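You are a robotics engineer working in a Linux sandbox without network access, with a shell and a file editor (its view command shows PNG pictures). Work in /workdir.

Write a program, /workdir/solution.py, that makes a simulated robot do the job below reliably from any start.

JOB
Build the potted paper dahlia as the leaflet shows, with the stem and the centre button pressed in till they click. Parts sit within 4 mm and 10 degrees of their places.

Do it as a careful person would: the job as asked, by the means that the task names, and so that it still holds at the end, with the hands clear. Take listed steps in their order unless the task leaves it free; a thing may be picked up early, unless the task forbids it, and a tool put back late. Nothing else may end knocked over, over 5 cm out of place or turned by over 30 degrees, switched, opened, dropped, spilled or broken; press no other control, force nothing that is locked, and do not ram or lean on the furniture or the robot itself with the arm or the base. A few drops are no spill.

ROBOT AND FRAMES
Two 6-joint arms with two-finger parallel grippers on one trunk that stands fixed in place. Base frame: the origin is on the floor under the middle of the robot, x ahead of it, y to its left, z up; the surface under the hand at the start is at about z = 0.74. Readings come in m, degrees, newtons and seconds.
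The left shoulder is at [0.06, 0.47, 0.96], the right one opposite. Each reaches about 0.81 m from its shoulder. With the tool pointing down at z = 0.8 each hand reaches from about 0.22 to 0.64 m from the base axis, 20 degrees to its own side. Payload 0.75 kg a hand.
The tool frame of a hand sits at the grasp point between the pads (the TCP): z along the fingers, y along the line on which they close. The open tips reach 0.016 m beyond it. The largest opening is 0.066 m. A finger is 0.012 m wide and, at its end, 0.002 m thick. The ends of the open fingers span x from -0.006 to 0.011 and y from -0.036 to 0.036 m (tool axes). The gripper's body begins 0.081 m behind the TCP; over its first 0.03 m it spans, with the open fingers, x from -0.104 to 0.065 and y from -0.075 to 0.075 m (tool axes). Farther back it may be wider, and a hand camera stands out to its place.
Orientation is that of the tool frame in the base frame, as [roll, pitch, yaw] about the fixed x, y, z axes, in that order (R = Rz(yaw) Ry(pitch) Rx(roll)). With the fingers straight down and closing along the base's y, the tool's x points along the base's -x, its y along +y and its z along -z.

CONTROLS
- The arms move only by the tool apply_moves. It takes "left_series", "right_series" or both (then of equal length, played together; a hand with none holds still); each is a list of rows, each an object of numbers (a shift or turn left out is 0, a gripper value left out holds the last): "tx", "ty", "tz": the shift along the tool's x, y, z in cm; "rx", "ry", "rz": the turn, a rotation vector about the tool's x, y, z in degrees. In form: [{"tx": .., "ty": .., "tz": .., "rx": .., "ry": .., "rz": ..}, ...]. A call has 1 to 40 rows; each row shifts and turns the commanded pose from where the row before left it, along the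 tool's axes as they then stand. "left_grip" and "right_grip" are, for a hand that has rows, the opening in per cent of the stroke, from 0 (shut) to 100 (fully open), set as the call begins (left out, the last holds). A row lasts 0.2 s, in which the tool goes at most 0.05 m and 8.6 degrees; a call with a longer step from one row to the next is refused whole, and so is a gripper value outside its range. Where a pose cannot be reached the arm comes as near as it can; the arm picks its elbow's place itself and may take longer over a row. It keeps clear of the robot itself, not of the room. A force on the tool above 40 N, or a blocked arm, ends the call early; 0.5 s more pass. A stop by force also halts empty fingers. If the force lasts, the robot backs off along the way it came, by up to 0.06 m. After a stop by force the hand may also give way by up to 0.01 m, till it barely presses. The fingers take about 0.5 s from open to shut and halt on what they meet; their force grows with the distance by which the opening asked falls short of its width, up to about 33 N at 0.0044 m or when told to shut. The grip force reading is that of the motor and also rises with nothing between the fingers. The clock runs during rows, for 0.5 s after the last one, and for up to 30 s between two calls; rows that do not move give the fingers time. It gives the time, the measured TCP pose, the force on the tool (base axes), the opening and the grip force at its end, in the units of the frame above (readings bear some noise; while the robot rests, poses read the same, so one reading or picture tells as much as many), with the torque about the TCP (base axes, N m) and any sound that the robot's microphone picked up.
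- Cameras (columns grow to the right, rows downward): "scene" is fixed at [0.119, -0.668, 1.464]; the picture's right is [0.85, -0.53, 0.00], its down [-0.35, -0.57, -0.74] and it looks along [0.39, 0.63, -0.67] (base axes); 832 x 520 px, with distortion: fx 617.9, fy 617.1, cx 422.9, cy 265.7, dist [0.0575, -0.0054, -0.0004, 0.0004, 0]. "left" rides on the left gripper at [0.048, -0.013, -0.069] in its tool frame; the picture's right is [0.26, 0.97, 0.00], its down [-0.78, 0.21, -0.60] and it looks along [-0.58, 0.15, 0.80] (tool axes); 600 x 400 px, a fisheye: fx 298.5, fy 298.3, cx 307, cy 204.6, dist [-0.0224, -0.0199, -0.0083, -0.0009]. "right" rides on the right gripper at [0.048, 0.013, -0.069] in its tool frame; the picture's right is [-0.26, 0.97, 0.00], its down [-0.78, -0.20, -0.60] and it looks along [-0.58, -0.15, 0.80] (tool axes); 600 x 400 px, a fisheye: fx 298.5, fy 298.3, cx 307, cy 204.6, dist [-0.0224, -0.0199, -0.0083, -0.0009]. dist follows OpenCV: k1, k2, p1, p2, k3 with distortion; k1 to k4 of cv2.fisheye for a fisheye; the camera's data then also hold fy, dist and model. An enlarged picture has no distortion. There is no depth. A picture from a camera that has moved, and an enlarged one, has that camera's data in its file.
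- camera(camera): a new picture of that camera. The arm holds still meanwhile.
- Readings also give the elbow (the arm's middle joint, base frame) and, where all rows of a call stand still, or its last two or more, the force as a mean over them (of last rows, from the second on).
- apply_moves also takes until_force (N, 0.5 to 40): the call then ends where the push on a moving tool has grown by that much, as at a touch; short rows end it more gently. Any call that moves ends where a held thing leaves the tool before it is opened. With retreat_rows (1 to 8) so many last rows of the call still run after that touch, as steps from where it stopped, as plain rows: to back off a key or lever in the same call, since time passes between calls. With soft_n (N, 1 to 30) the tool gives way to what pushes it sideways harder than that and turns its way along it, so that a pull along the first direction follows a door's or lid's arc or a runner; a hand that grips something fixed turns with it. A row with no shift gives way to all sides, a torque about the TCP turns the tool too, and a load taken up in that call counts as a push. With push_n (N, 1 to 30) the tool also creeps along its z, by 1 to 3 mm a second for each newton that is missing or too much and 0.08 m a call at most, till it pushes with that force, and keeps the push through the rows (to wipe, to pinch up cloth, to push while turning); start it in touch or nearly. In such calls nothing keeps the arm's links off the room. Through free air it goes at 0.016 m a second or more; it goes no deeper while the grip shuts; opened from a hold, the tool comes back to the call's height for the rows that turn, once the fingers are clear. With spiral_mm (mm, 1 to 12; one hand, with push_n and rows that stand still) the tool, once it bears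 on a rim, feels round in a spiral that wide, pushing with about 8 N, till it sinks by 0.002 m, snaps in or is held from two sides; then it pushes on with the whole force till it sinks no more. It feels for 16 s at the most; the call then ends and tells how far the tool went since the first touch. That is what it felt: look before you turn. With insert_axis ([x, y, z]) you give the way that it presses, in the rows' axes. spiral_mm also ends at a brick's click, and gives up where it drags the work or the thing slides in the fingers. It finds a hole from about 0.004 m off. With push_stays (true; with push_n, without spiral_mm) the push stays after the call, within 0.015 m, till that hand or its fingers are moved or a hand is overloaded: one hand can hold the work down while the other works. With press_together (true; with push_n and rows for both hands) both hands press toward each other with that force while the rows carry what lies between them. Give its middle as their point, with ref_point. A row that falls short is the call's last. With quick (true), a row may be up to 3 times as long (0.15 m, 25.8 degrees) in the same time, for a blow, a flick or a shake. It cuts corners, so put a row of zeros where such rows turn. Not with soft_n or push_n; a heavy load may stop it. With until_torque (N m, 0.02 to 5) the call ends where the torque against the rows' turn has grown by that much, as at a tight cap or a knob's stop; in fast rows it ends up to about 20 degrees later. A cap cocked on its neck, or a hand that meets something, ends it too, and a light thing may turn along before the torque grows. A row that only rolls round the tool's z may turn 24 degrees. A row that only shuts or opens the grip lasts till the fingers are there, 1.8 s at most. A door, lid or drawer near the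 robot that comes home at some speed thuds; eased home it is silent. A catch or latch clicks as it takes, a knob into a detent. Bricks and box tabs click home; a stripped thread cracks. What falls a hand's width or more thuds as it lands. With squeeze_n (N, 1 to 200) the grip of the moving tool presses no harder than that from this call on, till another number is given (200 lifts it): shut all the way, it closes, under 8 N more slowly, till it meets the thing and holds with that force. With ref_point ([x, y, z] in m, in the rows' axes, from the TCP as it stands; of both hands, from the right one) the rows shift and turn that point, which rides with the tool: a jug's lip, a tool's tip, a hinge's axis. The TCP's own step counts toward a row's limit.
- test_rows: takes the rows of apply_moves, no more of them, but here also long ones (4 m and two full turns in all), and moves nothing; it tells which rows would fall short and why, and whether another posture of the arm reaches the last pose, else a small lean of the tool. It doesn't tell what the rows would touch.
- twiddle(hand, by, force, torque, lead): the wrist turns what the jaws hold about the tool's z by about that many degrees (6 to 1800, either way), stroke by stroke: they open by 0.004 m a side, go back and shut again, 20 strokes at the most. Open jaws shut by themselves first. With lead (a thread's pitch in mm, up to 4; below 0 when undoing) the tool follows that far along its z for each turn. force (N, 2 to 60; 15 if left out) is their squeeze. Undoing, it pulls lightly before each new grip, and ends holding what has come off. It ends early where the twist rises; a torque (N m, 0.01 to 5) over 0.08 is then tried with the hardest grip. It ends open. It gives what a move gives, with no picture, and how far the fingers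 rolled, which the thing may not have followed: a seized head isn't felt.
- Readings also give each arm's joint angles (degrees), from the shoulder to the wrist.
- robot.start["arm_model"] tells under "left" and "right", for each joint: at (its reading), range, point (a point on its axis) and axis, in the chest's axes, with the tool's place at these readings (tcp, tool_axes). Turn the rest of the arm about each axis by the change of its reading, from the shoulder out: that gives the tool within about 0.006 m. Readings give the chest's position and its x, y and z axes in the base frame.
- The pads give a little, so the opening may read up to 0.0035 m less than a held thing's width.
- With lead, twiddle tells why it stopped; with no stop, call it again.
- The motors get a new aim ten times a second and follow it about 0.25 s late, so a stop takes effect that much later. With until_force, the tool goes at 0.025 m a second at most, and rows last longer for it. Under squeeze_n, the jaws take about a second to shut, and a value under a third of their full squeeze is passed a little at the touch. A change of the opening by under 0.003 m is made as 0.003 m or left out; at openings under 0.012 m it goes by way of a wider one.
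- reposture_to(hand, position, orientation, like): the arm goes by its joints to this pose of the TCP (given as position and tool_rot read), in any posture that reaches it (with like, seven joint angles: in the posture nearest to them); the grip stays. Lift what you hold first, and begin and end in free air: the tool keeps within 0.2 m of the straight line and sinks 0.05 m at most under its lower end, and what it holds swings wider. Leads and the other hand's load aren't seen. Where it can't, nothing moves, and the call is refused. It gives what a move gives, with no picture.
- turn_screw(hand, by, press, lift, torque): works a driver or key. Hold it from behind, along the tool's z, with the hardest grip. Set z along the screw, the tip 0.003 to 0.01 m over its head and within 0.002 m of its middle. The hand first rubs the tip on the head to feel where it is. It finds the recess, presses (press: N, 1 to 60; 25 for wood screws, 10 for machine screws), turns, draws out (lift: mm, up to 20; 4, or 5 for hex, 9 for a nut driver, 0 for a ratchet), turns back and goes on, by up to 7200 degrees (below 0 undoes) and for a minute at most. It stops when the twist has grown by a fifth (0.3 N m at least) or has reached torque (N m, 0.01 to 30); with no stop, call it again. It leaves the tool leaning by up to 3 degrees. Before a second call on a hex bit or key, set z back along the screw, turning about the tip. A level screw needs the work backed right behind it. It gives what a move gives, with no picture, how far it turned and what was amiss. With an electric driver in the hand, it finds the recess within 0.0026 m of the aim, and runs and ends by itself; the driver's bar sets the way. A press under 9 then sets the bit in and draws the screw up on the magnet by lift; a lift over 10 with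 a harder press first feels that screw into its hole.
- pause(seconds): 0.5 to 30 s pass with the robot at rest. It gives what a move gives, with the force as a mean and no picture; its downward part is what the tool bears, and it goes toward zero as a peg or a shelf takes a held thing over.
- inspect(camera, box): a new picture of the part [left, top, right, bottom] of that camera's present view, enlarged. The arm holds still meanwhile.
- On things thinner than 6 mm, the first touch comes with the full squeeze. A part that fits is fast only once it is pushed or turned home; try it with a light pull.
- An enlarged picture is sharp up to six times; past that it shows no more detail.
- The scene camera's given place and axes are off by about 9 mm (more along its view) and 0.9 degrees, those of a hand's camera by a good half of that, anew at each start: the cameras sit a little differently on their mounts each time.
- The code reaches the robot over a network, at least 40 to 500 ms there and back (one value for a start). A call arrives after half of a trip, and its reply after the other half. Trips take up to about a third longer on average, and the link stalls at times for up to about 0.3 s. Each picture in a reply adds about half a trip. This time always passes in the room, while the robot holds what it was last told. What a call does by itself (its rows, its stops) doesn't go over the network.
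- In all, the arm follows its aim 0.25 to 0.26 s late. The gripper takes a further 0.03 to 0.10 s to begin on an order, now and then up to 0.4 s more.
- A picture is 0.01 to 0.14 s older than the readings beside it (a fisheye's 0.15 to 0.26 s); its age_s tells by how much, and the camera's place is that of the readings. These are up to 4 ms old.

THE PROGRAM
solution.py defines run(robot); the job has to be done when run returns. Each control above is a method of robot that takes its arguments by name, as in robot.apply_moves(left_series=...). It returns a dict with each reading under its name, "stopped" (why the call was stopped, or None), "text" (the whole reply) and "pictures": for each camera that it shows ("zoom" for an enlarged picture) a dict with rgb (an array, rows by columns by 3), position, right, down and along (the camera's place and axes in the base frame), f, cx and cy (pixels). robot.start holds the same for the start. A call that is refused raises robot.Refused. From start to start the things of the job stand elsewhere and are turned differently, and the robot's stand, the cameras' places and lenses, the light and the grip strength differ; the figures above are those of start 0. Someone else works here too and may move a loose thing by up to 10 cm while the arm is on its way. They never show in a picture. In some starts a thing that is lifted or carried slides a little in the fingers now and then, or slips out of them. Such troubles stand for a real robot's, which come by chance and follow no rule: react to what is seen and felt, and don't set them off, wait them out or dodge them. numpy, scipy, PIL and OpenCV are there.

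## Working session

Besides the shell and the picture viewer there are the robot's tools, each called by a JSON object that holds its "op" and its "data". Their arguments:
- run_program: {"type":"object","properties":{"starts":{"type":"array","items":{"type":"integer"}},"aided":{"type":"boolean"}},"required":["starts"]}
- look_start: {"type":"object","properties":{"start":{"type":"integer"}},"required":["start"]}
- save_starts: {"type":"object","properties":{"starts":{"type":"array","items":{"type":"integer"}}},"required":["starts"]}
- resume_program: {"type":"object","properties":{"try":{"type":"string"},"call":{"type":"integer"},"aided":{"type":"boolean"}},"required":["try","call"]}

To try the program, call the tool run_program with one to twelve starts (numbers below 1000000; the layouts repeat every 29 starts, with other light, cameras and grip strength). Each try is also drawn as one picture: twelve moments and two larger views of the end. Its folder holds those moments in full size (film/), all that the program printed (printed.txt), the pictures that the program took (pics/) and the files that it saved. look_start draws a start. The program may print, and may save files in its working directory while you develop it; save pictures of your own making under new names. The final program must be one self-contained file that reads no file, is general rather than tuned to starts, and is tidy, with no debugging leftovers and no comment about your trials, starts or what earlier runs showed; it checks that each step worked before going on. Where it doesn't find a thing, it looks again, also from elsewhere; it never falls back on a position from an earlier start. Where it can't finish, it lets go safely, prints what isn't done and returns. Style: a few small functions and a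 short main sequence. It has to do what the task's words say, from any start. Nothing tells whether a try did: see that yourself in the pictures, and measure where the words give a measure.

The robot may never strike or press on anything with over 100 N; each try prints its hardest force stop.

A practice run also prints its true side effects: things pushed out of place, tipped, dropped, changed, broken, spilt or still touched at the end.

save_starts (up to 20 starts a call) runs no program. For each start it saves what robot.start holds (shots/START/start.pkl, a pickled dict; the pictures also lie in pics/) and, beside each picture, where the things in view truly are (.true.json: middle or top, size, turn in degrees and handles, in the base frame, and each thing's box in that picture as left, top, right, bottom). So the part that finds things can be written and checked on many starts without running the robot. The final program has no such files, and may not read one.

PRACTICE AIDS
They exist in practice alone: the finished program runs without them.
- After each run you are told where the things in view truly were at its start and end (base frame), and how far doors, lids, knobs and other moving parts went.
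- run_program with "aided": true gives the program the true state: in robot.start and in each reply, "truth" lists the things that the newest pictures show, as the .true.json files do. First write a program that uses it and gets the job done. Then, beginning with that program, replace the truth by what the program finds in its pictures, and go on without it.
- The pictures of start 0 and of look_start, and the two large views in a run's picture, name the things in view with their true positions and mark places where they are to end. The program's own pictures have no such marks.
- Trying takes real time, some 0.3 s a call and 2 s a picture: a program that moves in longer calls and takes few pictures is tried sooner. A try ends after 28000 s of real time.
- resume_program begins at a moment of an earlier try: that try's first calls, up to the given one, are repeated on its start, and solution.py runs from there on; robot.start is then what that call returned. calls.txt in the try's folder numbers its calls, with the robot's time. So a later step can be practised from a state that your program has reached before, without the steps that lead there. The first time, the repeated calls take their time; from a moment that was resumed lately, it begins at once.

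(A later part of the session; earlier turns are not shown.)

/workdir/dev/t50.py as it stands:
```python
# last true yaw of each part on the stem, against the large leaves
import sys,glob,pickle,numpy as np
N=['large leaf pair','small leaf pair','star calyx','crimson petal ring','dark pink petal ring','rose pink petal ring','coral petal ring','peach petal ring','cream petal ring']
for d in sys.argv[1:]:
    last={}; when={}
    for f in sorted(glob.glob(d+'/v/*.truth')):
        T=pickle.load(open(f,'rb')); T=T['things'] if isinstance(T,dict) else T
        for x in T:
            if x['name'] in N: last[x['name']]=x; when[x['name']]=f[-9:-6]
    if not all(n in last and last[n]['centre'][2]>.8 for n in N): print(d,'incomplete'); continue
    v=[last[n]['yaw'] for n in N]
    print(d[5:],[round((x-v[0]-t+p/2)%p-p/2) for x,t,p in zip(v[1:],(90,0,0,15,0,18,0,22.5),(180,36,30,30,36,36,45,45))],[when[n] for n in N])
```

{"op": "run_program", "data": {"starts": [159,160,161,162,163,165,166,167,168,169,170,171], "aided": true}}

```text
start 159: the program ran to its end; ended at 3340 s after 2217 calls; force stops 0; side effects: none; picture: runs/052_start159/film.png
truly, at the start (base frame, m): weighted clay pot middle [0.46, -0.068, 0.765], turned -85.0 degrees; felt soil disc middle [0.329, -0.143, 0.745], turned -137.0 degrees; stem sleeve middle [0.297, -0.207, 0.75], turned 144.0 degrees; large leaf pair middle [0.583, 0.167, 0.746], turned -103.0 degrees; stem sleeve middle [0.572, 0.051, 0.75], turned -12.0 degrees; small leaf pair middle [0.413, -0.225, 0.746], turned -94.0 degrees; stem sleeve middle [0.464, -0.144, 0.75], turned -64.0 degrees; star calyx middle [0.35, 0.033, 0.746], turned -170.0 degrees; crimson petal ring middle [0.304, 0.156,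 0.745], turned 15.0 degrees; dark pink petal ring middle [0.523, -0.331, 0.746], turned -160.0 degrees; rose pink petal ring middle [0.278, -0.336, 0.748], turned 95.0 degrees; coral petal ring middle [0.465, 0.167, 0.749], turned 53.0 degrees; peach petal ring middle [0.592, -0.191, 0.749], turned 42.0 degrees; cream petal ring middle [0.466, 0.054, 0.749], turned 49.0 degrees; stamen ring middle [0.49, -0.204, 0.745], turned 95.0 degrees; flower stem middle [0.584, -0.008, 0.858], turned 31.0 degrees
truly, at the end (base frame, m): weighted clay pot middle [0.461, -0.068, 0.765], turned -85.0 degrees; felt soil disc middle [0.461, -0.069, 0.795], turned -166.0 degrees; stem sleeve middle [0.461, -0.068, 0.811], turned 81.0 degrees; large leaf pair middle [0.461, -0.068, 0.827], turned -151.0 degrees; stem sleeve middle [0.461, -0.068, 0.874], turned -8.0 degrees; small leaf pair middle [0.461, -0.068, 0.858], turned -59.0 degrees; stem sleeve middle [0.461, -0.068, 0.843], turned -61.0 degrees; star calyx middle [0.459, -0.068, 0.89], turned 172.0 degrees; crimson petal ring middle [0.461, -0.068, 0.901], turned -6.0 degrees; dark pink petal ring middle [0.461, -0.068, 0.912], turned -108.0 degrees; rose pink petal ring middle [0.461, -0.068, 0.924], turned 63.0 degrees; coral petal ring middle [0.461, -0.068, 0.935], turned 81.0 degrees; peach petal ring middle [0.461, -0.068, 0.945], turned 114.0 degrees; cream petal ring middle [0.46, -0.069, 0.955], turned 92.0 degrees; stamen ring middle [0.461, -0.069, 0.961], turned 93.0 degrees; flower stem middle [0.461, -0.068, 0.866], turned 22.0 degrees
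Starting over, because the crimson ring is not in its place.
The dahlia is built.

start 160: the program ran to its end; ended at 2874 s after 2325 calls; force stops 0; side effects: none; picture: runs/052_start160/film.png
truly, at the start (base frame, m): weighted clay pot middle [0.492, 0.077, 0.765], turned -95.0 degrees; felt soil disc middle [0.448, -0.037, 0.745], turned -113.0 degrees; stem sleeve middle [0.556, 0.167, 0.75], turned -51.0 degrees; large leaf pair middle [0.633, 0.287, 0.746], turned -80.0 degrees; stem sleeve middle [0.394, 0.194, 0.75], turned -97.0 degrees; small leaf pair middle [0.464, -0.156, 0.746], turned -67.0 degrees; stem sleeve middle [0.4, 0.101, 0.75], turned 16.0 degrees; star calyx middle [0.311, 0.188, 0.746], turned -109.0 degrees; crimson petal ring middle [0.339, 0.336, 0.745], turned -90.0 degrees; dark pink petal ring middle [0.624, -0.168, 0.746], turned 28.0 degrees; rose pink petal ring middle [0.342, -0.212, 0.748], turned -5.0 degrees; coral petal ring middle [0.485, 0.308, 0.749], turned -116.0 degrees; peach petal ring middle [0.33, 0.019, 0.749], turned 90.0 degrees; cream petal ring middle [0.491, 0.174, 0.749], turned -157.0 degrees; stamen ring middle [0.535, -0.044, 0.745], turned 50.0 degrees; flower stem middle [0.64, 0.064, 0.858], turned 11.0 degrees
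truly, at the end (base frame, m): weighted clay pot middle [0.493, 0.076, 0.765], turned -95.0 degrees; felt soil disc middle [0.493, 0.076, 0.795], turned -103.0 degrees; stem sleeve middle [0.493, 0.076, 0.811], turned -39.0 degrees; large leaf pair middle [0.493, 0.076, 0.827], turned -105.0 degrees; stem sleeve middle [0.493, 0.076, 0.874], turned -145.0 degrees; small leaf pair middle [0.493, 0.076, 0.858], turned -20.0 degrees; stem sleeve middle [0.493, 0.076, 0.843], turned 7.0 degrees; star calyx middle [0.494, 0.074, 0.89], turned -72.0 degrees; crimson petal ring middle [0.492, 0.076, 0.901], turned -76.0 degrees; dark pink petal ring middle [0.493, 0.076, 0.912], turned 120.0 degrees; rose pink petal ring middle [0.493, 0.076, 0.924], turned 39.0 degrees; coral petal ring middle [0.493, 0.076, 0.935], turned -159.0 degrees; peach petal ring middle [0.492, 0.076, 0.945], turned 122.0 degrees; cream petal ring middle [0.492, 0.076, 0.955], turned -131.0 degrees; stamen ring middle [0.493, 0.076, 0.961], turned 105.0 degrees; flower stem middle [0.493, 0.076, 0.866], turned 2.0 degrees
Starting over, because the felt disc is not in its place.
The dahlia is built.

start 161: the program ran to its end; ended at 3111 s after 2291 calls; force stops 0; side effects: none; picture: runs/052_start161/film.png
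truly, at the start (base frame, m): weighted clay pot middle [0.445, 0.125, 0.765], turned -90.0 degrees; felt soil disc middle [0.295, 0.091, 0.745], turned 179.0 degrees; stem sleeve middle [0.376, 0.171, 0.75], turned -13.0 degrees; large leaf pair middle [0.592, 0.316, 0.746], turned 120.0 degrees; stem sleeve middle [0.272, 0.147, 0.75], turned -116.0 degrees; small leaf pair middle [0.601, -0.04, 0.746], turned -96.0 degrees; stem sleeve middle [0.458, -0.041, 0.75], turned 128.0 degrees; star calyx middle [0.559, 0.096, 0.746], turned 83.0 degrees; crimson petal ring middle [0.291, 0.375, 0.745], turned -87.0 degrees; dark pink petal ring middle [0.498, -0.145, 0.746], turned -103.0 degrees; rose pink petal ring middle [0.266, -0.032, 0.748], turned 91.0 degrees; coral petal ring middle [0.445, 0.404, 0.749], turned -17.0 degrees; peach petal ring middle [0.527, 0.008, 0.749], turned -3.0 degrees; cream petal ring middle [0.451, 0.295, 0.749], turned 83.0 degrees; stamen ring middle [0.465, -0.001, 0.745], turned 180.0 degrees; flower stem middle [0.626, 0.183, 0.858], turned 0.0 degrees
truly, at the end (base frame, m): weighted clay pot middle [0.445, 0.125, 0.765], turned -90.0 degrees; felt soil disc middle [0.445, 0.125, 0.795], turned -138.0 degrees; stem sleeve middle [0.445, 0.125, 0.843], turned -37.0 degrees; large leaf pair middle [0.445, 0.125, 0.827], turned 89.0 degrees; small leaf pair middle [0.445, 0.125, 0.858], turned 3.0 degrees; stem sleeve middle [0.445, 0.125, 0.874], turned 117.0 degrees; star calyx middle [0.443, 0.126, 0.89], turned 162.0 degrees; crimson petal ring middle [0.445, 0.125, 0.901], turned -57.0 degrees; dark pink petal ring middle [0.445, 0.125, 0.912], turned -76.0 degrees; rose pink petal ring middle [0.445, 0.125, 0.924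], turned 122.0 degrees; coral petal ring middle [0.445, 0.125, 0.935], turned -75.0 degrees; peach petal ring middle [0.445, 0.125, 0.945], turned 89.0 degrees; cream petal ring middle [0.445, 0.125, 0.955], turned 69.0 degrees; stamen ring middle [0.445, 0.125, 0.961], turned 153.0 degrees; flower stem middle [0.445, 0.125, 0.866], turned -23.0 degrees; centre button middle [0.445, 0.125, 0.978], turned -108.0 degrees
The dahlia is built.

start 162: the program ran to its end; ended at 3293 s after 2292 calls; force stops 0; side effects: none; picture: runs/052_start162/film.png
truly, at the start (base frame, m): weighted clay pot middle [0.467, -0.014, 0.765], turned -108.0 degrees; felt soil disc middle [0.328, -0.032, 0.745], turned -120.0 degrees; stem sleeve middle [0.27, 0.16, 0.75], turned -38.0 degrees; large leaf pair middle [0.573, 0.226, 0.746], turned -113.0 degrees; stem sleeve middle [0.314, 0.1, 0.75], turned 8.0 degrees; small leaf pair middle [0.418, -0.169, 0.746], turned -93.0 degrees; stem sleeve middle [0.256, -0.037, 0.75], turned -72.0 degrees; star calyx middle [0.251, 0.097, 0.746], turned -55.0 degrees; crimson petal ring middle [0.324, 0.33, 0.745], turned 70.0 degrees; dark pink petal ring middle [0.537, -0.232, 0.746], turned 6.0 degrees; rose pink petal ring middle [0.316, -0.243, 0.748], turned 161.0 degrees; coral petal ring middle [0.462, 0.281, 0.749], turned 85.0 degrees; peach petal ring middle [0.591, -0.022, 0.749], turned 97.0 degrees; cream petal ring middle [0.412, 0.125, 0.749], turned 81.0 degrees; stamen ring middle [0.255, -0.078, 0.745], turned -44.0 degrees; flower stem middle [0.583, 0.091, 0.858], turned 8.0 degrees
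truly, at the end (base frame, m): weighted clay pot middle [0.47, -0.015, 0.765], turned -116.0 degrees; felt soil disc middle [0.471, -0.015, 0.795], turned -159.0 degrees; large leaf pair middle [0.47, -0.015, 0.827], turned -158.0 degrees; stem sleeve middle [0.47, -0.015, 0.811], turned -48.0 degrees; small leaf pair middle [0.47, -0.015, 0.858], turned -71.0 degrees; stem sleeve middle [0.47, -0.015, 0.843], turned -48.0 degrees; crimson petal ring middle [0.47, -0.014, 0.901], turned 86.0 degrees; dark pink petal ring middle [0.47, -0.014, 0.912], turned 41.0 degrees; rose pink petal ring middle [0.47, -0.014, 0.924], turned 148.0 degrees; coral petal ring middle [0.47, -0.014, 0.935], turned 0.0 degrees; peach petal ring middle [0.47, -0.014, 0.945], turned 52.0 degrees; cream petal ring middle [0.47, -0.014, 0.955], turned 97.0 degrees; stamen ring middle [0.471, -0.014, 0.961], turned -81.0 degrees; flower stem middle [0.47, -0.015, 0.866], turned -13.0 degrees; centre button middle [0.47, -0.015, 0.978], turned 4.0 degrees
Starting over, because the right arm was stopped.
The dahlia is built.

start 163: the program ran to its end; ended at 2588 s after 2013 calls; force stops 0; side effects: none; picture: runs/052_start163/film.png
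truly, at the start (base frame, m): weighted clay pot middle [0.461, 0.056, 0.765], turned -80.0 degrees; felt soil disc middle [0.332, -0.092, 0.745], turned 124.0 degrees; stem sleeve middle [0.429, -0.086, 0.75], turned -52.0 degrees; large leaf pair middle [0.595, 0.244, 0.746], turned -92.0 degrees; stem sleeve middle [0.517, 0.168, 0.75], turned 46.0 degrees; small leaf pair middle [0.405, -0.226, 0.746], turned -101.0 degrees; stem sleeve middle [0.293, -0.015, 0.75], turned -12.0 degrees; star calyx middle [0.336, 0.145, 0.746], turned -103.0 degrees; crimson petal ring middle [0.291, 0.259, 0.745], turned -93.0 degrees; dark pink petal ring middle [0.519, -0.233, 0.746], turned 115.0 degrees; rose pink petal ring middle [0.278, -0.202, 0.748], turned -18.0 degrees; coral petal ring middle [0.478, 0.263, 0.749], turned 101.0 degrees; peach petal ring middle [0.598, -0.071, 0.749], turned -103.0 degrees; cream petal ring middle [0.304, 0.068, 0.749], turned -101.0 degrees; stamen ring middle [0.299, -0.289, 0.745], turned -19.0 degrees; flower stem middle [0.582, 0.078, 0.858], turned -11.0 degrees
truly, at the end (base frame, m): weighted clay pot middle [0.462, 0.056, 0.765], turned -80.0 degrees; felt soil disc middle [0.462, 0.056, 0.795], turned 141.0 degrees; stem sleeve middle [0.462, 0.055, 0.811], turned -39.0 degrees; large leaf pair middle [0.462, 0.056, 0.827], turned -120.0 degrees; stem sleeve middle [0.462, 0.055, 0.874], turned 46.0 degrees; small leaf pair middle [0.462, 0.055, 0.858], turned -31.0 degrees; stem sleeve middle [0.462, 0.056, 0.843], turned 22.0 degrees; crimson petal ring middle [0.462, 0.055, 0.901], turned -59.0 degrees; dark pink petal ring middle [0.462, 0.055, 0.912], turned 106.0 degrees; rose pink petal ring middle [0.462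, 0.055, 0.924], turned -46.0 degrees; coral petal ring middle [0.462, 0.055, 0.935], turned 115.0 degrees; peach petal ring middle [0.462, 0.055, 0.945], turned -73.0 degrees; cream petal ring middle [0.462, 0.055, 0.955], turned -141.0 degrees; stamen ring middle [0.462, 0.055, 0.961], turned -24.0 degrees; flower stem middle [0.462, 0.056, 0.866], turned -28.0 degrees; centre button middle [0.462, 0.056, 0.978], turned -98.0 degrees
The dahlia is built.

start 165: the program ran to its end; ended at 3144 s after 2236 calls; force stops 0; side effects: none; picture: runs/052_start165/film.png
truly, at the start (base frame, m): weighted clay pot middle [0.511, 0.187, 0.765], turned 103.0 degrees; felt soil disc middle [0.496, -0.004, 0.745], turned 66.0 degrees; stem sleeve middle [0.438, 0.092, 0.75], turned -43.0 degrees; large leaf pair middle [0.604, 0.284, 0.746], turned 88.0 degrees; stem sleeve middle [0.522, 0.062, 0.75], turned 9.0 degrees; small leaf pair middle [0.478, -0.239, 0.746], turned 102.0 degrees; stem sleeve middle [0.294, 0.035, 0.75], turned 120.0 degrees; star calyx middle [0.296, 0.193, 0.746], turned 175.0 degrees; crimson petal ring middle [0.357, 0.323, 0.745], turned -92.0 degrees; dark pink petal ring middle [0.59, -0.155, 0.746], turned 103.0 degrees; rose pink petal ring middle [0.347, -0.175, 0.748], turned -39.0 degrees; coral petal ring middle [0.495, 0.354, 0.749], turned -36.0 degrees; peach petal ring middle [0.468, -0.114, 0.749], turned -172.0 degrees; cream petal ring middle [0.579, 0.03, 0.749], turned 8.0 degrees; stamen ring middle [0.35, 0.055, 0.745], turned 37.0 degrees; flower stem middle [0.653, 0.16, 0.858], turned 5.0 degrees
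truly, at the end (base frame, m): weighted clay pot middle [0.512, 0.186, 0.765], turned 103.0 degrees; felt soil disc middle [0.512, 0.187, 0.795], turned 81.0 degrees; stem sleeve middle [0.512, 0.186, 0.843], turned -39.0 degrees; large leaf pair middle [0.511, 0.186, 0.827], turned 90.0 degrees; stem sleeve middle [0.512, 0.186, 0.811], turned 19.0 degrees; small leaf pair middle [0.512, 0.186, 0.858], turned -177.0 degrees; crimson petal ring middle [0.512, 0.186, 0.901], turned -61.0 degrees; dark pink petal ring middle [0.512, 0.186, 0.912], turned -168.0 degrees; rose pink petal ring middle [0.512, 0.186, 0.924], turned -24.0 degrees; coral petal ring middle [0.512, 0.186, 0.935], turned -36.0 degrees; peach petal ring middle [0.512, 0.186, 0.945], turned -48.0 degrees; cream petal ring middle [0.512, 0.186, 0.955], turned 114.0 degrees; stamen ring middle [0.512, 0.186, 0.961], turned 74.0 degrees; flower stem middle [0.512, 0.186, 0.866], turned 11.0 degrees; centre button middle [0.512, 0.186, 0.978], turned -15.0 degrees
The dahlia is built.

start 166: the program ran to its end; ended at 2866 s after 2123 calls; force stops 0; side effects: none; picture: runs/052_start166/film.png
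truly, at the start (base frame, m): weighted clay pot middle [0.463, 0.047, 0.765], turned 81.0 degrees; felt soil disc middle [0.276, -0.104, 0.745], turned 52.0 degrees; stem sleeve middle [0.479, 0.177, 0.75], turned -81.0 degrees; large leaf pair middle [0.555, 0.329, 0.746], turned 46.0 degrees; stem sleeve middle [0.354, 0.002, 0.75], turned -83.0 degrees; small leaf pair middle [0.428, -0.185, 0.746], turned -107.0 degrees; stem sleeve middle [0.446, -0.086, 0.75], turned 166.0 degrees; star calyx middle [0.328, 0.139, 0.746], turned -42.0 degrees; crimson petal ring middle [0.339, 0.282, 0.745], turned -94.0 degrees; dark pink petal ring middle [0.58, -0.238, 0.746], turned -108.0 degrees; rose pink petal ring middle [0.285, -0.242, 0.748], turned 25.0 degrees; coral petal ring middle [0.567, 0.195, 0.749], turned 165.0 degrees; peach petal ring middle [0.538, -0.065, 0.749], turned 86.0 degrees; cream petal ring middle [0.286, 0.025, 0.749], turned 177.0 degrees; stamen ring middle [0.345, -0.099, 0.745], turned 8.0 degrees; flower stem middle [0.601, 0.062, 0.858], turned -16.0 degrees
truly, at the end (base frame, m): weighted clay pot middle [0.463, 0.047, 0.765], turned 81.0 degrees; felt soil disc middle [0.463, 0.046, 0.795], turned 75.0 degrees; stem sleeve middle [0.463, 0.047, 0.843], turned -108.0 degrees; large leaf pair middle [0.463, 0.046, 0.827], turned 45.0 degrees; stem sleeve middle [0.463, 0.047, 0.874], turned -84.0 degrees; small leaf pair middle [0.463, 0.047, 0.858], turned -49.0 degrees; stem sleeve middle [0.462, 0.047, 0.811], turned -175.0 degrees; crimson petal ring middle [0.463, 0.047, 0.901], turned -75.0 degrees; dark pink petal ring middle [0.463, 0.047, 0.912], turned -120.0 degrees; rose pink petal ring middle [0.463, 0.047,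 0.924], turned -27.0 degrees; coral petal ring middle [0.463, 0.047, 0.935], turned 171.0 degrees; peach petal ring middle [0.463, 0.047, 0.945], turned 89.0 degrees; cream petal ring middle [0.463, 0.047, 0.955], turned 108.0 degrees; stamen ring middle [0.463, 0.047, 0.961], turned 27.0 degrees; flower stem middle [0.463, 0.047, 0.866], turned -30.0 degrees; centre button middle [0.463, 0.047, 0.978], turned -29.0 degrees
The dahlia is built.

start 167: the program ran to its end; ended at 3027 s after 2279 calls; force stops 0; side effects: none; picture: runs/052_start167/film.png
truly, at the start (base frame, m): weighted clay pot middle [0.333, 0.107, 0.765], turned 168.0 degrees; felt soil disc middle [0.308, -0.073, 0.745], turned -87.0 degrees; stem sleeve middle [0.479, -0.125, 0.75], turned 10.0 degrees; large leaf pair middle [0.64, 0.179, 0.746], turned -75.0 degrees; stem sleeve middle [0.317, -0.009, 0.75], turned -130.0 degrees; small leaf pair middle [0.448, -0.261, 0.746], turned -99.0 degrees; stem sleeve middle [0.464, -0.05, 0.75], turned 56.0 degrees; star calyx middle [0.471, 0.182, 0.746], turned -175.0 degrees; crimson petal ring middle [0.345, 0.249, 0.745], turned -86.0 degrees; dark pink petal ring middle [0.555, -0.267, 0.746], turned -3.0 degrees; rose pink petal ring middle [0.338, -0.305, 0.748], turned 148.0 degrees; coral petal ring middle [0.534, 0.269, 0.749], turned 10.0 degrees; peach petal ring middle [0.54, -0.113, 0.749], turned 5.0 degrees; cream petal ring middle [0.403, -0.056, 0.749], turned 156.0 degrees; stamen ring middle [0.446, 0.013, 0.745], turned -46.0 degrees; flower stem middle [0.554, -0.015, 0.858], turned -17.0 degrees
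truly, at the end (base frame, m): weighted clay pot middle [0.333, 0.107, 0.765], turned 168.0 degrees; felt soil disc middle [0.333, 0.106, 0.795], turned -119.0 degrees; large leaf pair middle [0.332, 0.107, 0.827], turned -107.0 degrees; stem sleeve middle [0.333, 0.107, 0.843], turned -160.0 degrees; small leaf pair middle [0.333, 0.107, 0.858], turned -17.0 degrees; stem sleeve middle [0.333, 0.107, 0.874], turned 110.0 degrees; star calyx middle [0.33, 0.107, 0.89], turned -175.0 degrees; crimson petal ring middle [0.332, 0.107, 0.901], turned -76.0 degrees; dark pink petal ring middle [0.332, 0.107, 0.912], turned 59.0 degrees; rose pink petal ring middle [0.332, 0.107, 0.924], turned 147.0 degrees; coral petal ring middle [0.332, 0.107, 0.935], turned -51.0 degrees; peach petal ring middle [0.332, 0.107, 0.945], turned 32.0 degrees; cream petal ring middle [0.332, 0.107, 0.955], turned 142.0 degrees; stamen ring middle [0.333, 0.107, 0.961], turned -46.0 degrees; flower stem middle [0.333, 0.107, 0.866], turned -15.0 degrees; centre button middle [0.333, 0.107, 0.978], turned -160.0 degrees
Starting over, because the left arm was stopped.
The dahlia is built.

start 168: the program ran to its end; ended at 3030 s after 2247 calls; force stops 0; side effects: none; picture: runs/052_start168/film.png
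truly, at the start (base frame, m): weighted clay pot middle [0.419, 0.062, 0.765], turned 179.0 degrees; felt soil disc middle [0.368, -0.038, 0.745], turned -58.0 degrees; stem sleeve middle [0.438, 0.2, 0.75], turned 72.0 degrees; large leaf pair middle [0.663, 0.272, 0.746], turned -24.0 degrees; stem sleeve middle [0.368, -0.135, 0.75], turned -49.0 degrees; small leaf pair middle [0.372, -0.232, 0.746], turned -77.0 degrees; stem sleeve middle [0.315, -0.107, 0.75], turned -88.0 degrees; star calyx middle [0.315, 0.124, 0.746], turned 58.0 degrees; crimson petal ring middle [0.239, 0.287, 0.745], turned -82.0 degrees; dark pink petal ring middle [0.486, -0.204, 0.746], turned 162.0 degrees; rose pink petal ring middle [0.247, -0.225, 0.748], turned -31.0 degrees; coral petal ring middle [0.424, 0.308, 0.749], turned -19.0 degrees; peach petal ring middle [0.524, -0.08, 0.749], turned -170.0 degrees; cream petal ring middle [0.375, 0.214, 0.749], turned -179.0 degrees; stamen ring middle [0.286, -0.025, 0.745], turned 40.0 degrees; flower stem middle [0.536, 0.151, 0.858], turned 2.0 degrees
truly, at the end (base frame, m): weighted clay pot middle [0.42, 0.062, 0.765], turned 179.0 degrees; felt soil disc middle [0.42, 0.062, 0.795], turned -46.0 degrees; stem sleeve middle [0.42, 0.062, 0.874], turned 124.0 degrees; large leaf pair middle [0.42, 0.062, 0.827], turned -89.0 degrees; stem sleeve middle [0.42, 0.062, 0.843], turned -34.0 degrees; small leaf pair middle [0.42, 0.062, 0.858], turned 1.0 degrees; stem sleeve middle [0.42, 0.062, 0.811], turned -73.0 degrees; star calyx middle [0.42, 0.065, 0.89], turned 89.0 degrees; crimson petal ring middle [0.42, 0.062, 0.901], turned 26.0 degrees; dark pink petal ring middle [0.42, 0.062, 0.912], turned -134.0 degrees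; rose pink petal ring middle [0.42, 0.062, 0.924], turned -91.0 degrees; coral petal ring middle [0.42, 0.062, 0.935], turned -70.0 degrees; peach petal ring middle [0.42, 0.062, 0.945], turned -171.0 degrees; cream petal ring middle [0.42, 0.062, 0.955], turned -109.0 degrees; stamen ring middle [0.42, 0.062, 0.961], turned -2.0 degrees; flower stem middle [0.42, 0.062, 0.866], turned -20.0 degrees
Starting over, because the left arm was stopped.
Starting over, because the large leaves is not in its place.
The dahlia is built.

start 169: the program ran to its end; ended at 3178 s after 2288 calls; force stops 0; side effects: none; picture: runs/052_start169/film.png
truly, at the start (base frame, m): weighted clay pot middle [0.361, 0.071, 0.765], turned -143.0 degrees; felt soil disc middle [0.551, -0.012, 0.745], turned -80.0 degrees; stem sleeve middle [0.395, 0.28, 0.75], turned -22.0 degrees; large leaf pair middle [0.689, 0.342, 0.746], turned -2.0 degrees; stem sleeve middle [0.275, 0.079, 0.75], turned 175.0 degrees; small leaf pair middle [0.423, -0.184, 0.746], turned -114.0 degrees; stem sleeve middle [0.507, 0.161, 0.75], turned -48.0 degrees; star calyx middle [0.322, 0.18, 0.746], turned -84.0 degrees; crimson petal ring middle [0.302, 0.302, 0.745], turned -92.0 degrees; dark pink petal ring middle [0.556, -0.169, 0.746], turned -72.0 degrees; rose pink petal ring middle [0.295, -0.158, 0.748], turned -150.0 degrees; coral petal ring middle [0.477, 0.33, 0.749], turned -64.0 degrees; peach petal ring middle [0.442, -0.045, 0.749], turned -4.0 degrees; cream petal ring middle [0.479, 0.214, 0.749], turned 180.0 degrees; stamen ring middle [0.526, 0.071, 0.745], turned 106.0 degrees; flower stem middle [0.577, 0.164, 0.858], turned 18.0 degrees
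truly, at the end (base frame, m): weighted clay pot middle [0.362, 0.071, 0.765], turned -143.0 degrees; felt soil disc middle [0.362, 0.071, 0.795], turned -70.0 degrees; stem sleeve middle [0.362, 0.071, 0.843], turned -28.0 degrees; large leaf pair middle [0.362, 0.071, 0.827], turned 28.0 degrees; stem sleeve middle [0.362, 0.071, 0.811], turned -124.0 degrees; small leaf pair middle [0.362, 0.07, 0.858], turned -62.0 degrees; stem sleeve middle [0.362, 0.071, 0.874], turned -62.0 degrees; star calyx middle [0.363, 0.069, 0.89], turned -47.0 degrees; crimson petal ring middle [0.362, 0.071, 0.901], turned -61.0 degrees; dark pink petal ring middle [0.362, 0.071, 0.912], turned -47.0 degrees; rose pink petal ring middle [0.362, 0.071, 0.924], turned 173.0 degrees; coral petal ring middle [0.362, 0.071, 0.935], turned -132.0 degrees; peach petal ring middle [0.362, 0.071, 0.945], turned -16.0 degrees; cream petal ring middle [0.362, 0.071, 0.955], turned -174.0 degrees; stamen ring middle [0.362, 0.071, 0.961], turned 105.0 degrees; flower stem middle [0.362, 0.071, 0.866], turned -8.0 degrees
Starting over, because the sleeve is not in its place.
The dahlia is built.

start 170: the program ran to its end; ended at 2760 s after 2206 calls; force stops 0; side effects: none; picture: runs/052_start170/film.png
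truly, at the start (base frame, m): weighted clay pot middle [0.422, 0.029, 0.765], turned 173.0 degrees; felt soil disc middle [0.314, -0.003, 0.745], turned 141.0 degrees; stem sleeve middle [0.267, -0.089, 0.75], turned 153.0 degrees; large leaf pair middle [0.605, 0.297, 0.746], turned -77.0 degrees; stem sleeve middle [0.48, 0.174, 0.75], turned -129.0 degrees; small leaf pair middle [0.425, -0.166, 0.746], turned -90.0 degrees; stem sleeve middle [0.38, -0.104, 0.75], turned 13.0 degrees; star calyx middle [0.331, 0.166, 0.746], turned 180.0 degrees; crimson petal ring middle [0.287, 0.287, 0.745], turned -83.0 degrees; dark pink petal ring middle [0.523, -0.228, 0.746], turned -15.0 degrees; rose pink petal ring middle [0.304, -0.194, 0.748], turned -37.0 degrees; coral petal ring middle [0.458, 0.268, 0.749], turned 67.0 degrees; peach petal ring middle [0.535, -0.091, 0.749], turned 5.0 degrees; cream petal ring middle [0.422, 0.151, 0.749], turned 175.0 degrees; stamen ring middle [0.523, 0.119, 0.745], turned 132.0 degrees; flower stem middle [0.595, 0.132, 0.858], turned -11.0 degrees
truly, at the end (base frame, m): weighted clay pot middle [0.423, 0.029, 0.765], turned 173.0 degrees; felt soil disc middle [0.423, 0.03, 0.795], turned 118.0 degrees; stem sleeve middle [0.423, 0.03, 0.843], turned 167.0 degrees; large leaf pair middle [0.423, 0.029, 0.827], turned -124.0 degrees; stem sleeve middle [0.423, 0.03, 0.874], turned -137.0 degrees; small leaf pair middle [0.423, 0.029, 0.858], turned -35.0 degrees; stem sleeve middle [0.422, 0.029, 0.811], turned 24.0 degrees; crimson petal ring middle [0.422, 0.029, 0.901], turned -62.0 degrees; dark pink petal ring middle [0.423, 0.029, 0.912], turned -17.0 degrees; rose pink petal ring middle [0.423, 0.029, 0.924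], turned -48.0 degrees; coral petal ring middle [0.423, 0.029, 0.935], turned 79.0 degrees; peach petal ring middle [0.423, 0.029, 0.945], turned 17.0 degrees; cream petal ring middle [0.423, 0.029, 0.955], turned 168.0 degrees; stamen ring middle [0.423, 0.029, 0.961], turned 112.0 degrees; flower stem middle [0.423, 0.029, 0.866], turned -24.0 degrees; centre button middle [0.423, 0.029, 0.978], turned -150.0 degrees
Starting over, because the peach ring is not in its place.
The dahlia is built.

start 171: the program ran to its end; ended at 2968 s after 2217 calls; force stops 0; side effects: none; picture: runs/052_start171/film.png
truly, at the start (base frame, m): weighted clay pot middle [0.422, -0.033, 0.765], turned -103.0 degrees; felt soil disc middle [0.318, -0.094, 0.745], turned -89.0 degrees; stem sleeve middle [0.38, -0.13, 0.75], turned 158.0 degrees; large leaf pair middle [0.599, 0.255, 0.746], turned -100.0 degrees; stem sleeve middle [0.411, 0.056, 0.75], turned 13.0 degrees; small leaf pair middle [0.384, -0.235, 0.746], turned -89.0 degrees; stem sleeve middle [0.457, 0.042, 0.75], turned -84.0 degrees; star calyx middle [0.284, 0.105, 0.746], turned 23.0 degrees; crimson petal ring middle [0.304, 0.272, 0.745], turned -102.0 degrees; dark pink petal ring middle [0.551, -0.238, 0.746], turned -71.0 degrees; rose pink petal ring middle [0.285, -0.263, 0.748], turned 179.0 degrees; coral petal ring middle [0.481, 0.261, 0.749], turned 106.0 degrees; peach petal ring middle [0.582, -0.042, 0.749], turned 164.0 degrees; cream petal ring middle [0.474, 0.137, 0.749], turned -75.0 degrees; stamen ring middle [0.507, -0.115, 0.745], turned -175.0 degrees; flower stem middle [0.569, 0.08, 0.858], turned 32.0 degrees
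truly, at the end (base frame, m): weighted clay pot middle [0.423, -0.033, 0.765], turned -102.0 degrees; felt soil disc middle [0.423, -0.033, 0.795], turned -123.0 degrees; stem sleeve middle [0.423, -0.033, 0.874], turned 143.0 degrees; large leaf pair middle [0.424, -0.033, 0.827], turned -120.0 degrees; small leaf pair middle [0.423, -0.033, 0.858], turned -30.0 degrees; stem sleeve middle [0.423, -0.033, 0.843], turned -3.0 degrees; crimson petal ring middle [0.423, -0.033, 0.901], turned -60.0 degrees; dark pink petal ring middle [0.424, -0.033, 0.912], turned -48.0 degrees; rose pink petal ring middle [0.424, -0.033, 0.924], turned 174.0 degrees; coral petal ring middle [0.424, -0.033, 0.935], turned 44.0 degrees; peach petal ring middle [0.424, -0.033, 0.945], turned 140.0 degrees; cream petal ring middle [0.424, -0.033, 0.955], turned -53.0 degrees; stamen ring middle [0.423, -0.033, 0.961], turned -167.0 degrees; flower stem middle [0.423, -0.033, 0.866], turned 20.0 degrees; centre button middle [0.423, -0.033, 0.978], turned -39.0 degrees
The dahlia is built.
```

```bash
cd /workdir && ls && ls runs | tail -20 && python dev/t50.py runs/052_* 2>&1 | tail -40
```

```text
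__pycache__
dev
final_045.py
pics
runs
shots
sol.py
solution.py
src
start0
view
051_start150
051_start151
051_start152
051_start153
051_start154
051_start156
051_start157
051_start158
052_start159
052_start160
052_start161
052_start162
052_start163
052_start165
052_start166
052_start167
052_start168
052_start169
052_start170
052_start171
052_start159 [3, -1, -4, -1, -2, -1, -4, -2] ['235', '235', '235', '235', '235', '235', '235', '235', '235']
052_start160 [-5, -3, -1, 0, 0, -1, 2, -4] ['225', '225', '225', '225', '225', '225', '225', '225', '225']
052_start161 [4, 1, 4, 0, -3, -2, 0, 2] ['208', '208', '208', '208', '208', '208', '208', '208', '208']
052_start162 [-3, -1, 4, 4, -17, -4, -15, 8] ['236', '236', '236', '236', '236', '236', '236', '236', '236']
052_start163 [-1, 0, 0, 0, 1, 0, 0, 0] ['202', '202', '202', '202', '202', '202', '202', '202', '202']
052_start165 [3, 0, -1, -3, -5, 0, -2, 2] ['212', '212', '212', '212', '212', '212', '212', '212', '212']
052_start166 [-4, -3, 0, 0, 0, 0, -1, -4] ['203', '203', '203', '203', '203', '203', '203', '203', '203']
052_start167 [1, 5, 2, 2, 2, 2, 4, 0] ['229', '229', '229', '229', '229', '229', '229', '229', '229']
052_start168 [0, -2, -5, 0, -2, 0, 7, 0] ['238', '238', '238', '238', '238', '238', '238', '238', '238']
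052_start169 [0, -3, 1, 0, 0, 2, 1, 0] ['231', '231', '231', '231', '231', '231', '231', '231', '231']
052_start170 [-1, -4, 2, 2, 4, 5, 6, 0] ['225', '225', '225', '225', '225', '225', '225', '225', '225']
052_start171 [-1, -3, 0, -3, 6, 2, -11, -2] ['206', '206', '206', '206', '206', '206', '206', '206', '206']
```

```bash
cd /workdir && cat dev/t50.py && cat dev/e31.py && ls runs/052_start162 && cat runs/052_start162/printed.txt | head -150
```

```text
# last true yaw of each part on the stem, against the large leaves
import sys,glob,pickle,numpy as np
N=['large leaf pair','small leaf pair','star calyx','crimson petal ring','dark pink petal ring','rose pink petal ring','coral petal ring','peach petal ring','cream petal ring']
for d in sys.argv[1:]:
    last={}; when={}
    for f in sorted(glob.glob(d+'/v/*.truth')):
        T=pickle.load(open(f,'rb')); T=T['things'] if isinstance(T,dict) else T
        for x in T:
            if x['name'] in N: last[x['name']]=x; when[x['name']]=f[-9:-6]
    if not all(n in last and last[n]['centre'][2]>.8 for n in N): print(d,'incomplete'); continue
    v=[last[n]['yaw'] for n in N]
    print(d[5:],[round((x-v[0]-t+p/2)%p-p/2) for x,t,p in zip(v[1:],(90,0,0,15,0,18,0,22.5),(180,36,30,30,36,36,45,45))],[when[n] for n in N])


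_let_go = let_go
def let_go(arm, name, opening):
    if name not in CUPS or arm.pose[2, 3] < 0.9: return _let_go(arm, name, opening)
    def peek(label):
        arm.zoom(arm.pose[:3, 3], 0.02); t = TRUTH[0]; t = t['things'] if isinstance(t, dict) else t
        dbg('LG', label, name.split()[0], 'z %.1f' % (arm.pose[2, 3] * 1000), 'gap', arm.reading('finger_gap'), [(round(x['centre'][2] * 1000), x['yaw'], x['tilt']) for x in t if NAME.get(x['name']) == name])
    peek('held')
    arm.grip(2 * PARTS[name].hub + 0.0045); arm.lift(arm.pose, 0.01)
    peek('risen')
    arm.release(2 * PARTS[name].hub + 0.0005)

_check_layer = check_layer; DONE = set(); CYC = {'small leaves': 1, 'calyx': 1, 'crimson ring': 1, 'rose pink ring': 1, 'peach ring': 2, 'cream ring': 6}
def check_layer(bench, stance):
    name = bench.built[-1] if bench.built else None
    if name in CYC and name not in DONE:
        DONE.add(name); layer = len(bench.built) - 1; part, turn0 = PARTS[name], bench.turn
        rng = np.random.default_rng(int(bench.pot[0] * 1e5) + layer)
        stance.arm.grip(FULL_OPENING); dbg('FIRST', name, layer_turn(bench, stance.arm, layer))
        try:
            for k in range(CYC[name]):
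                extra = 0; bench.turn = turn0 + rng.uniform(-13, 13)
                PARTS[name] = part._replace(pinch=part.pinch + extra)
                dbg('CYCLE', name, extra, bench.turn + part.turn)
                turn_layer(bench, stance.arm, layer); look_at_top(bench, stance); stance.arm.grip(FULL_OPENING)
                on = layer < 7 or lies_on_top(bench, stance.arm, layer)
                dbg('RESULT', name, extra, on, layer_turn(bench, stance.arm, layer))
                if not on: break
        finally:
            PARTS[name], bench.turn = part, turn0
    _check_layer(bench, stance)
calls.txt
film
film.png
out.txt
pics
printed.txt
solution.py
state_1.pkl
state_10.pkl
state_11.pkl
state_12.pkl
state_13.pkl
state_14.pkl
state_15.pkl
state_2.pkl
state_3.pkl
state_4.pkl
state_5.pkl
state_6.pkl
state_7.pkl
state_8.pkl
state_9.pkl
state_planted.pkl
state_surveyed.pkl
steps.txt
v
Starting over, because the right arm was stopped.
The dahlia is built.
```

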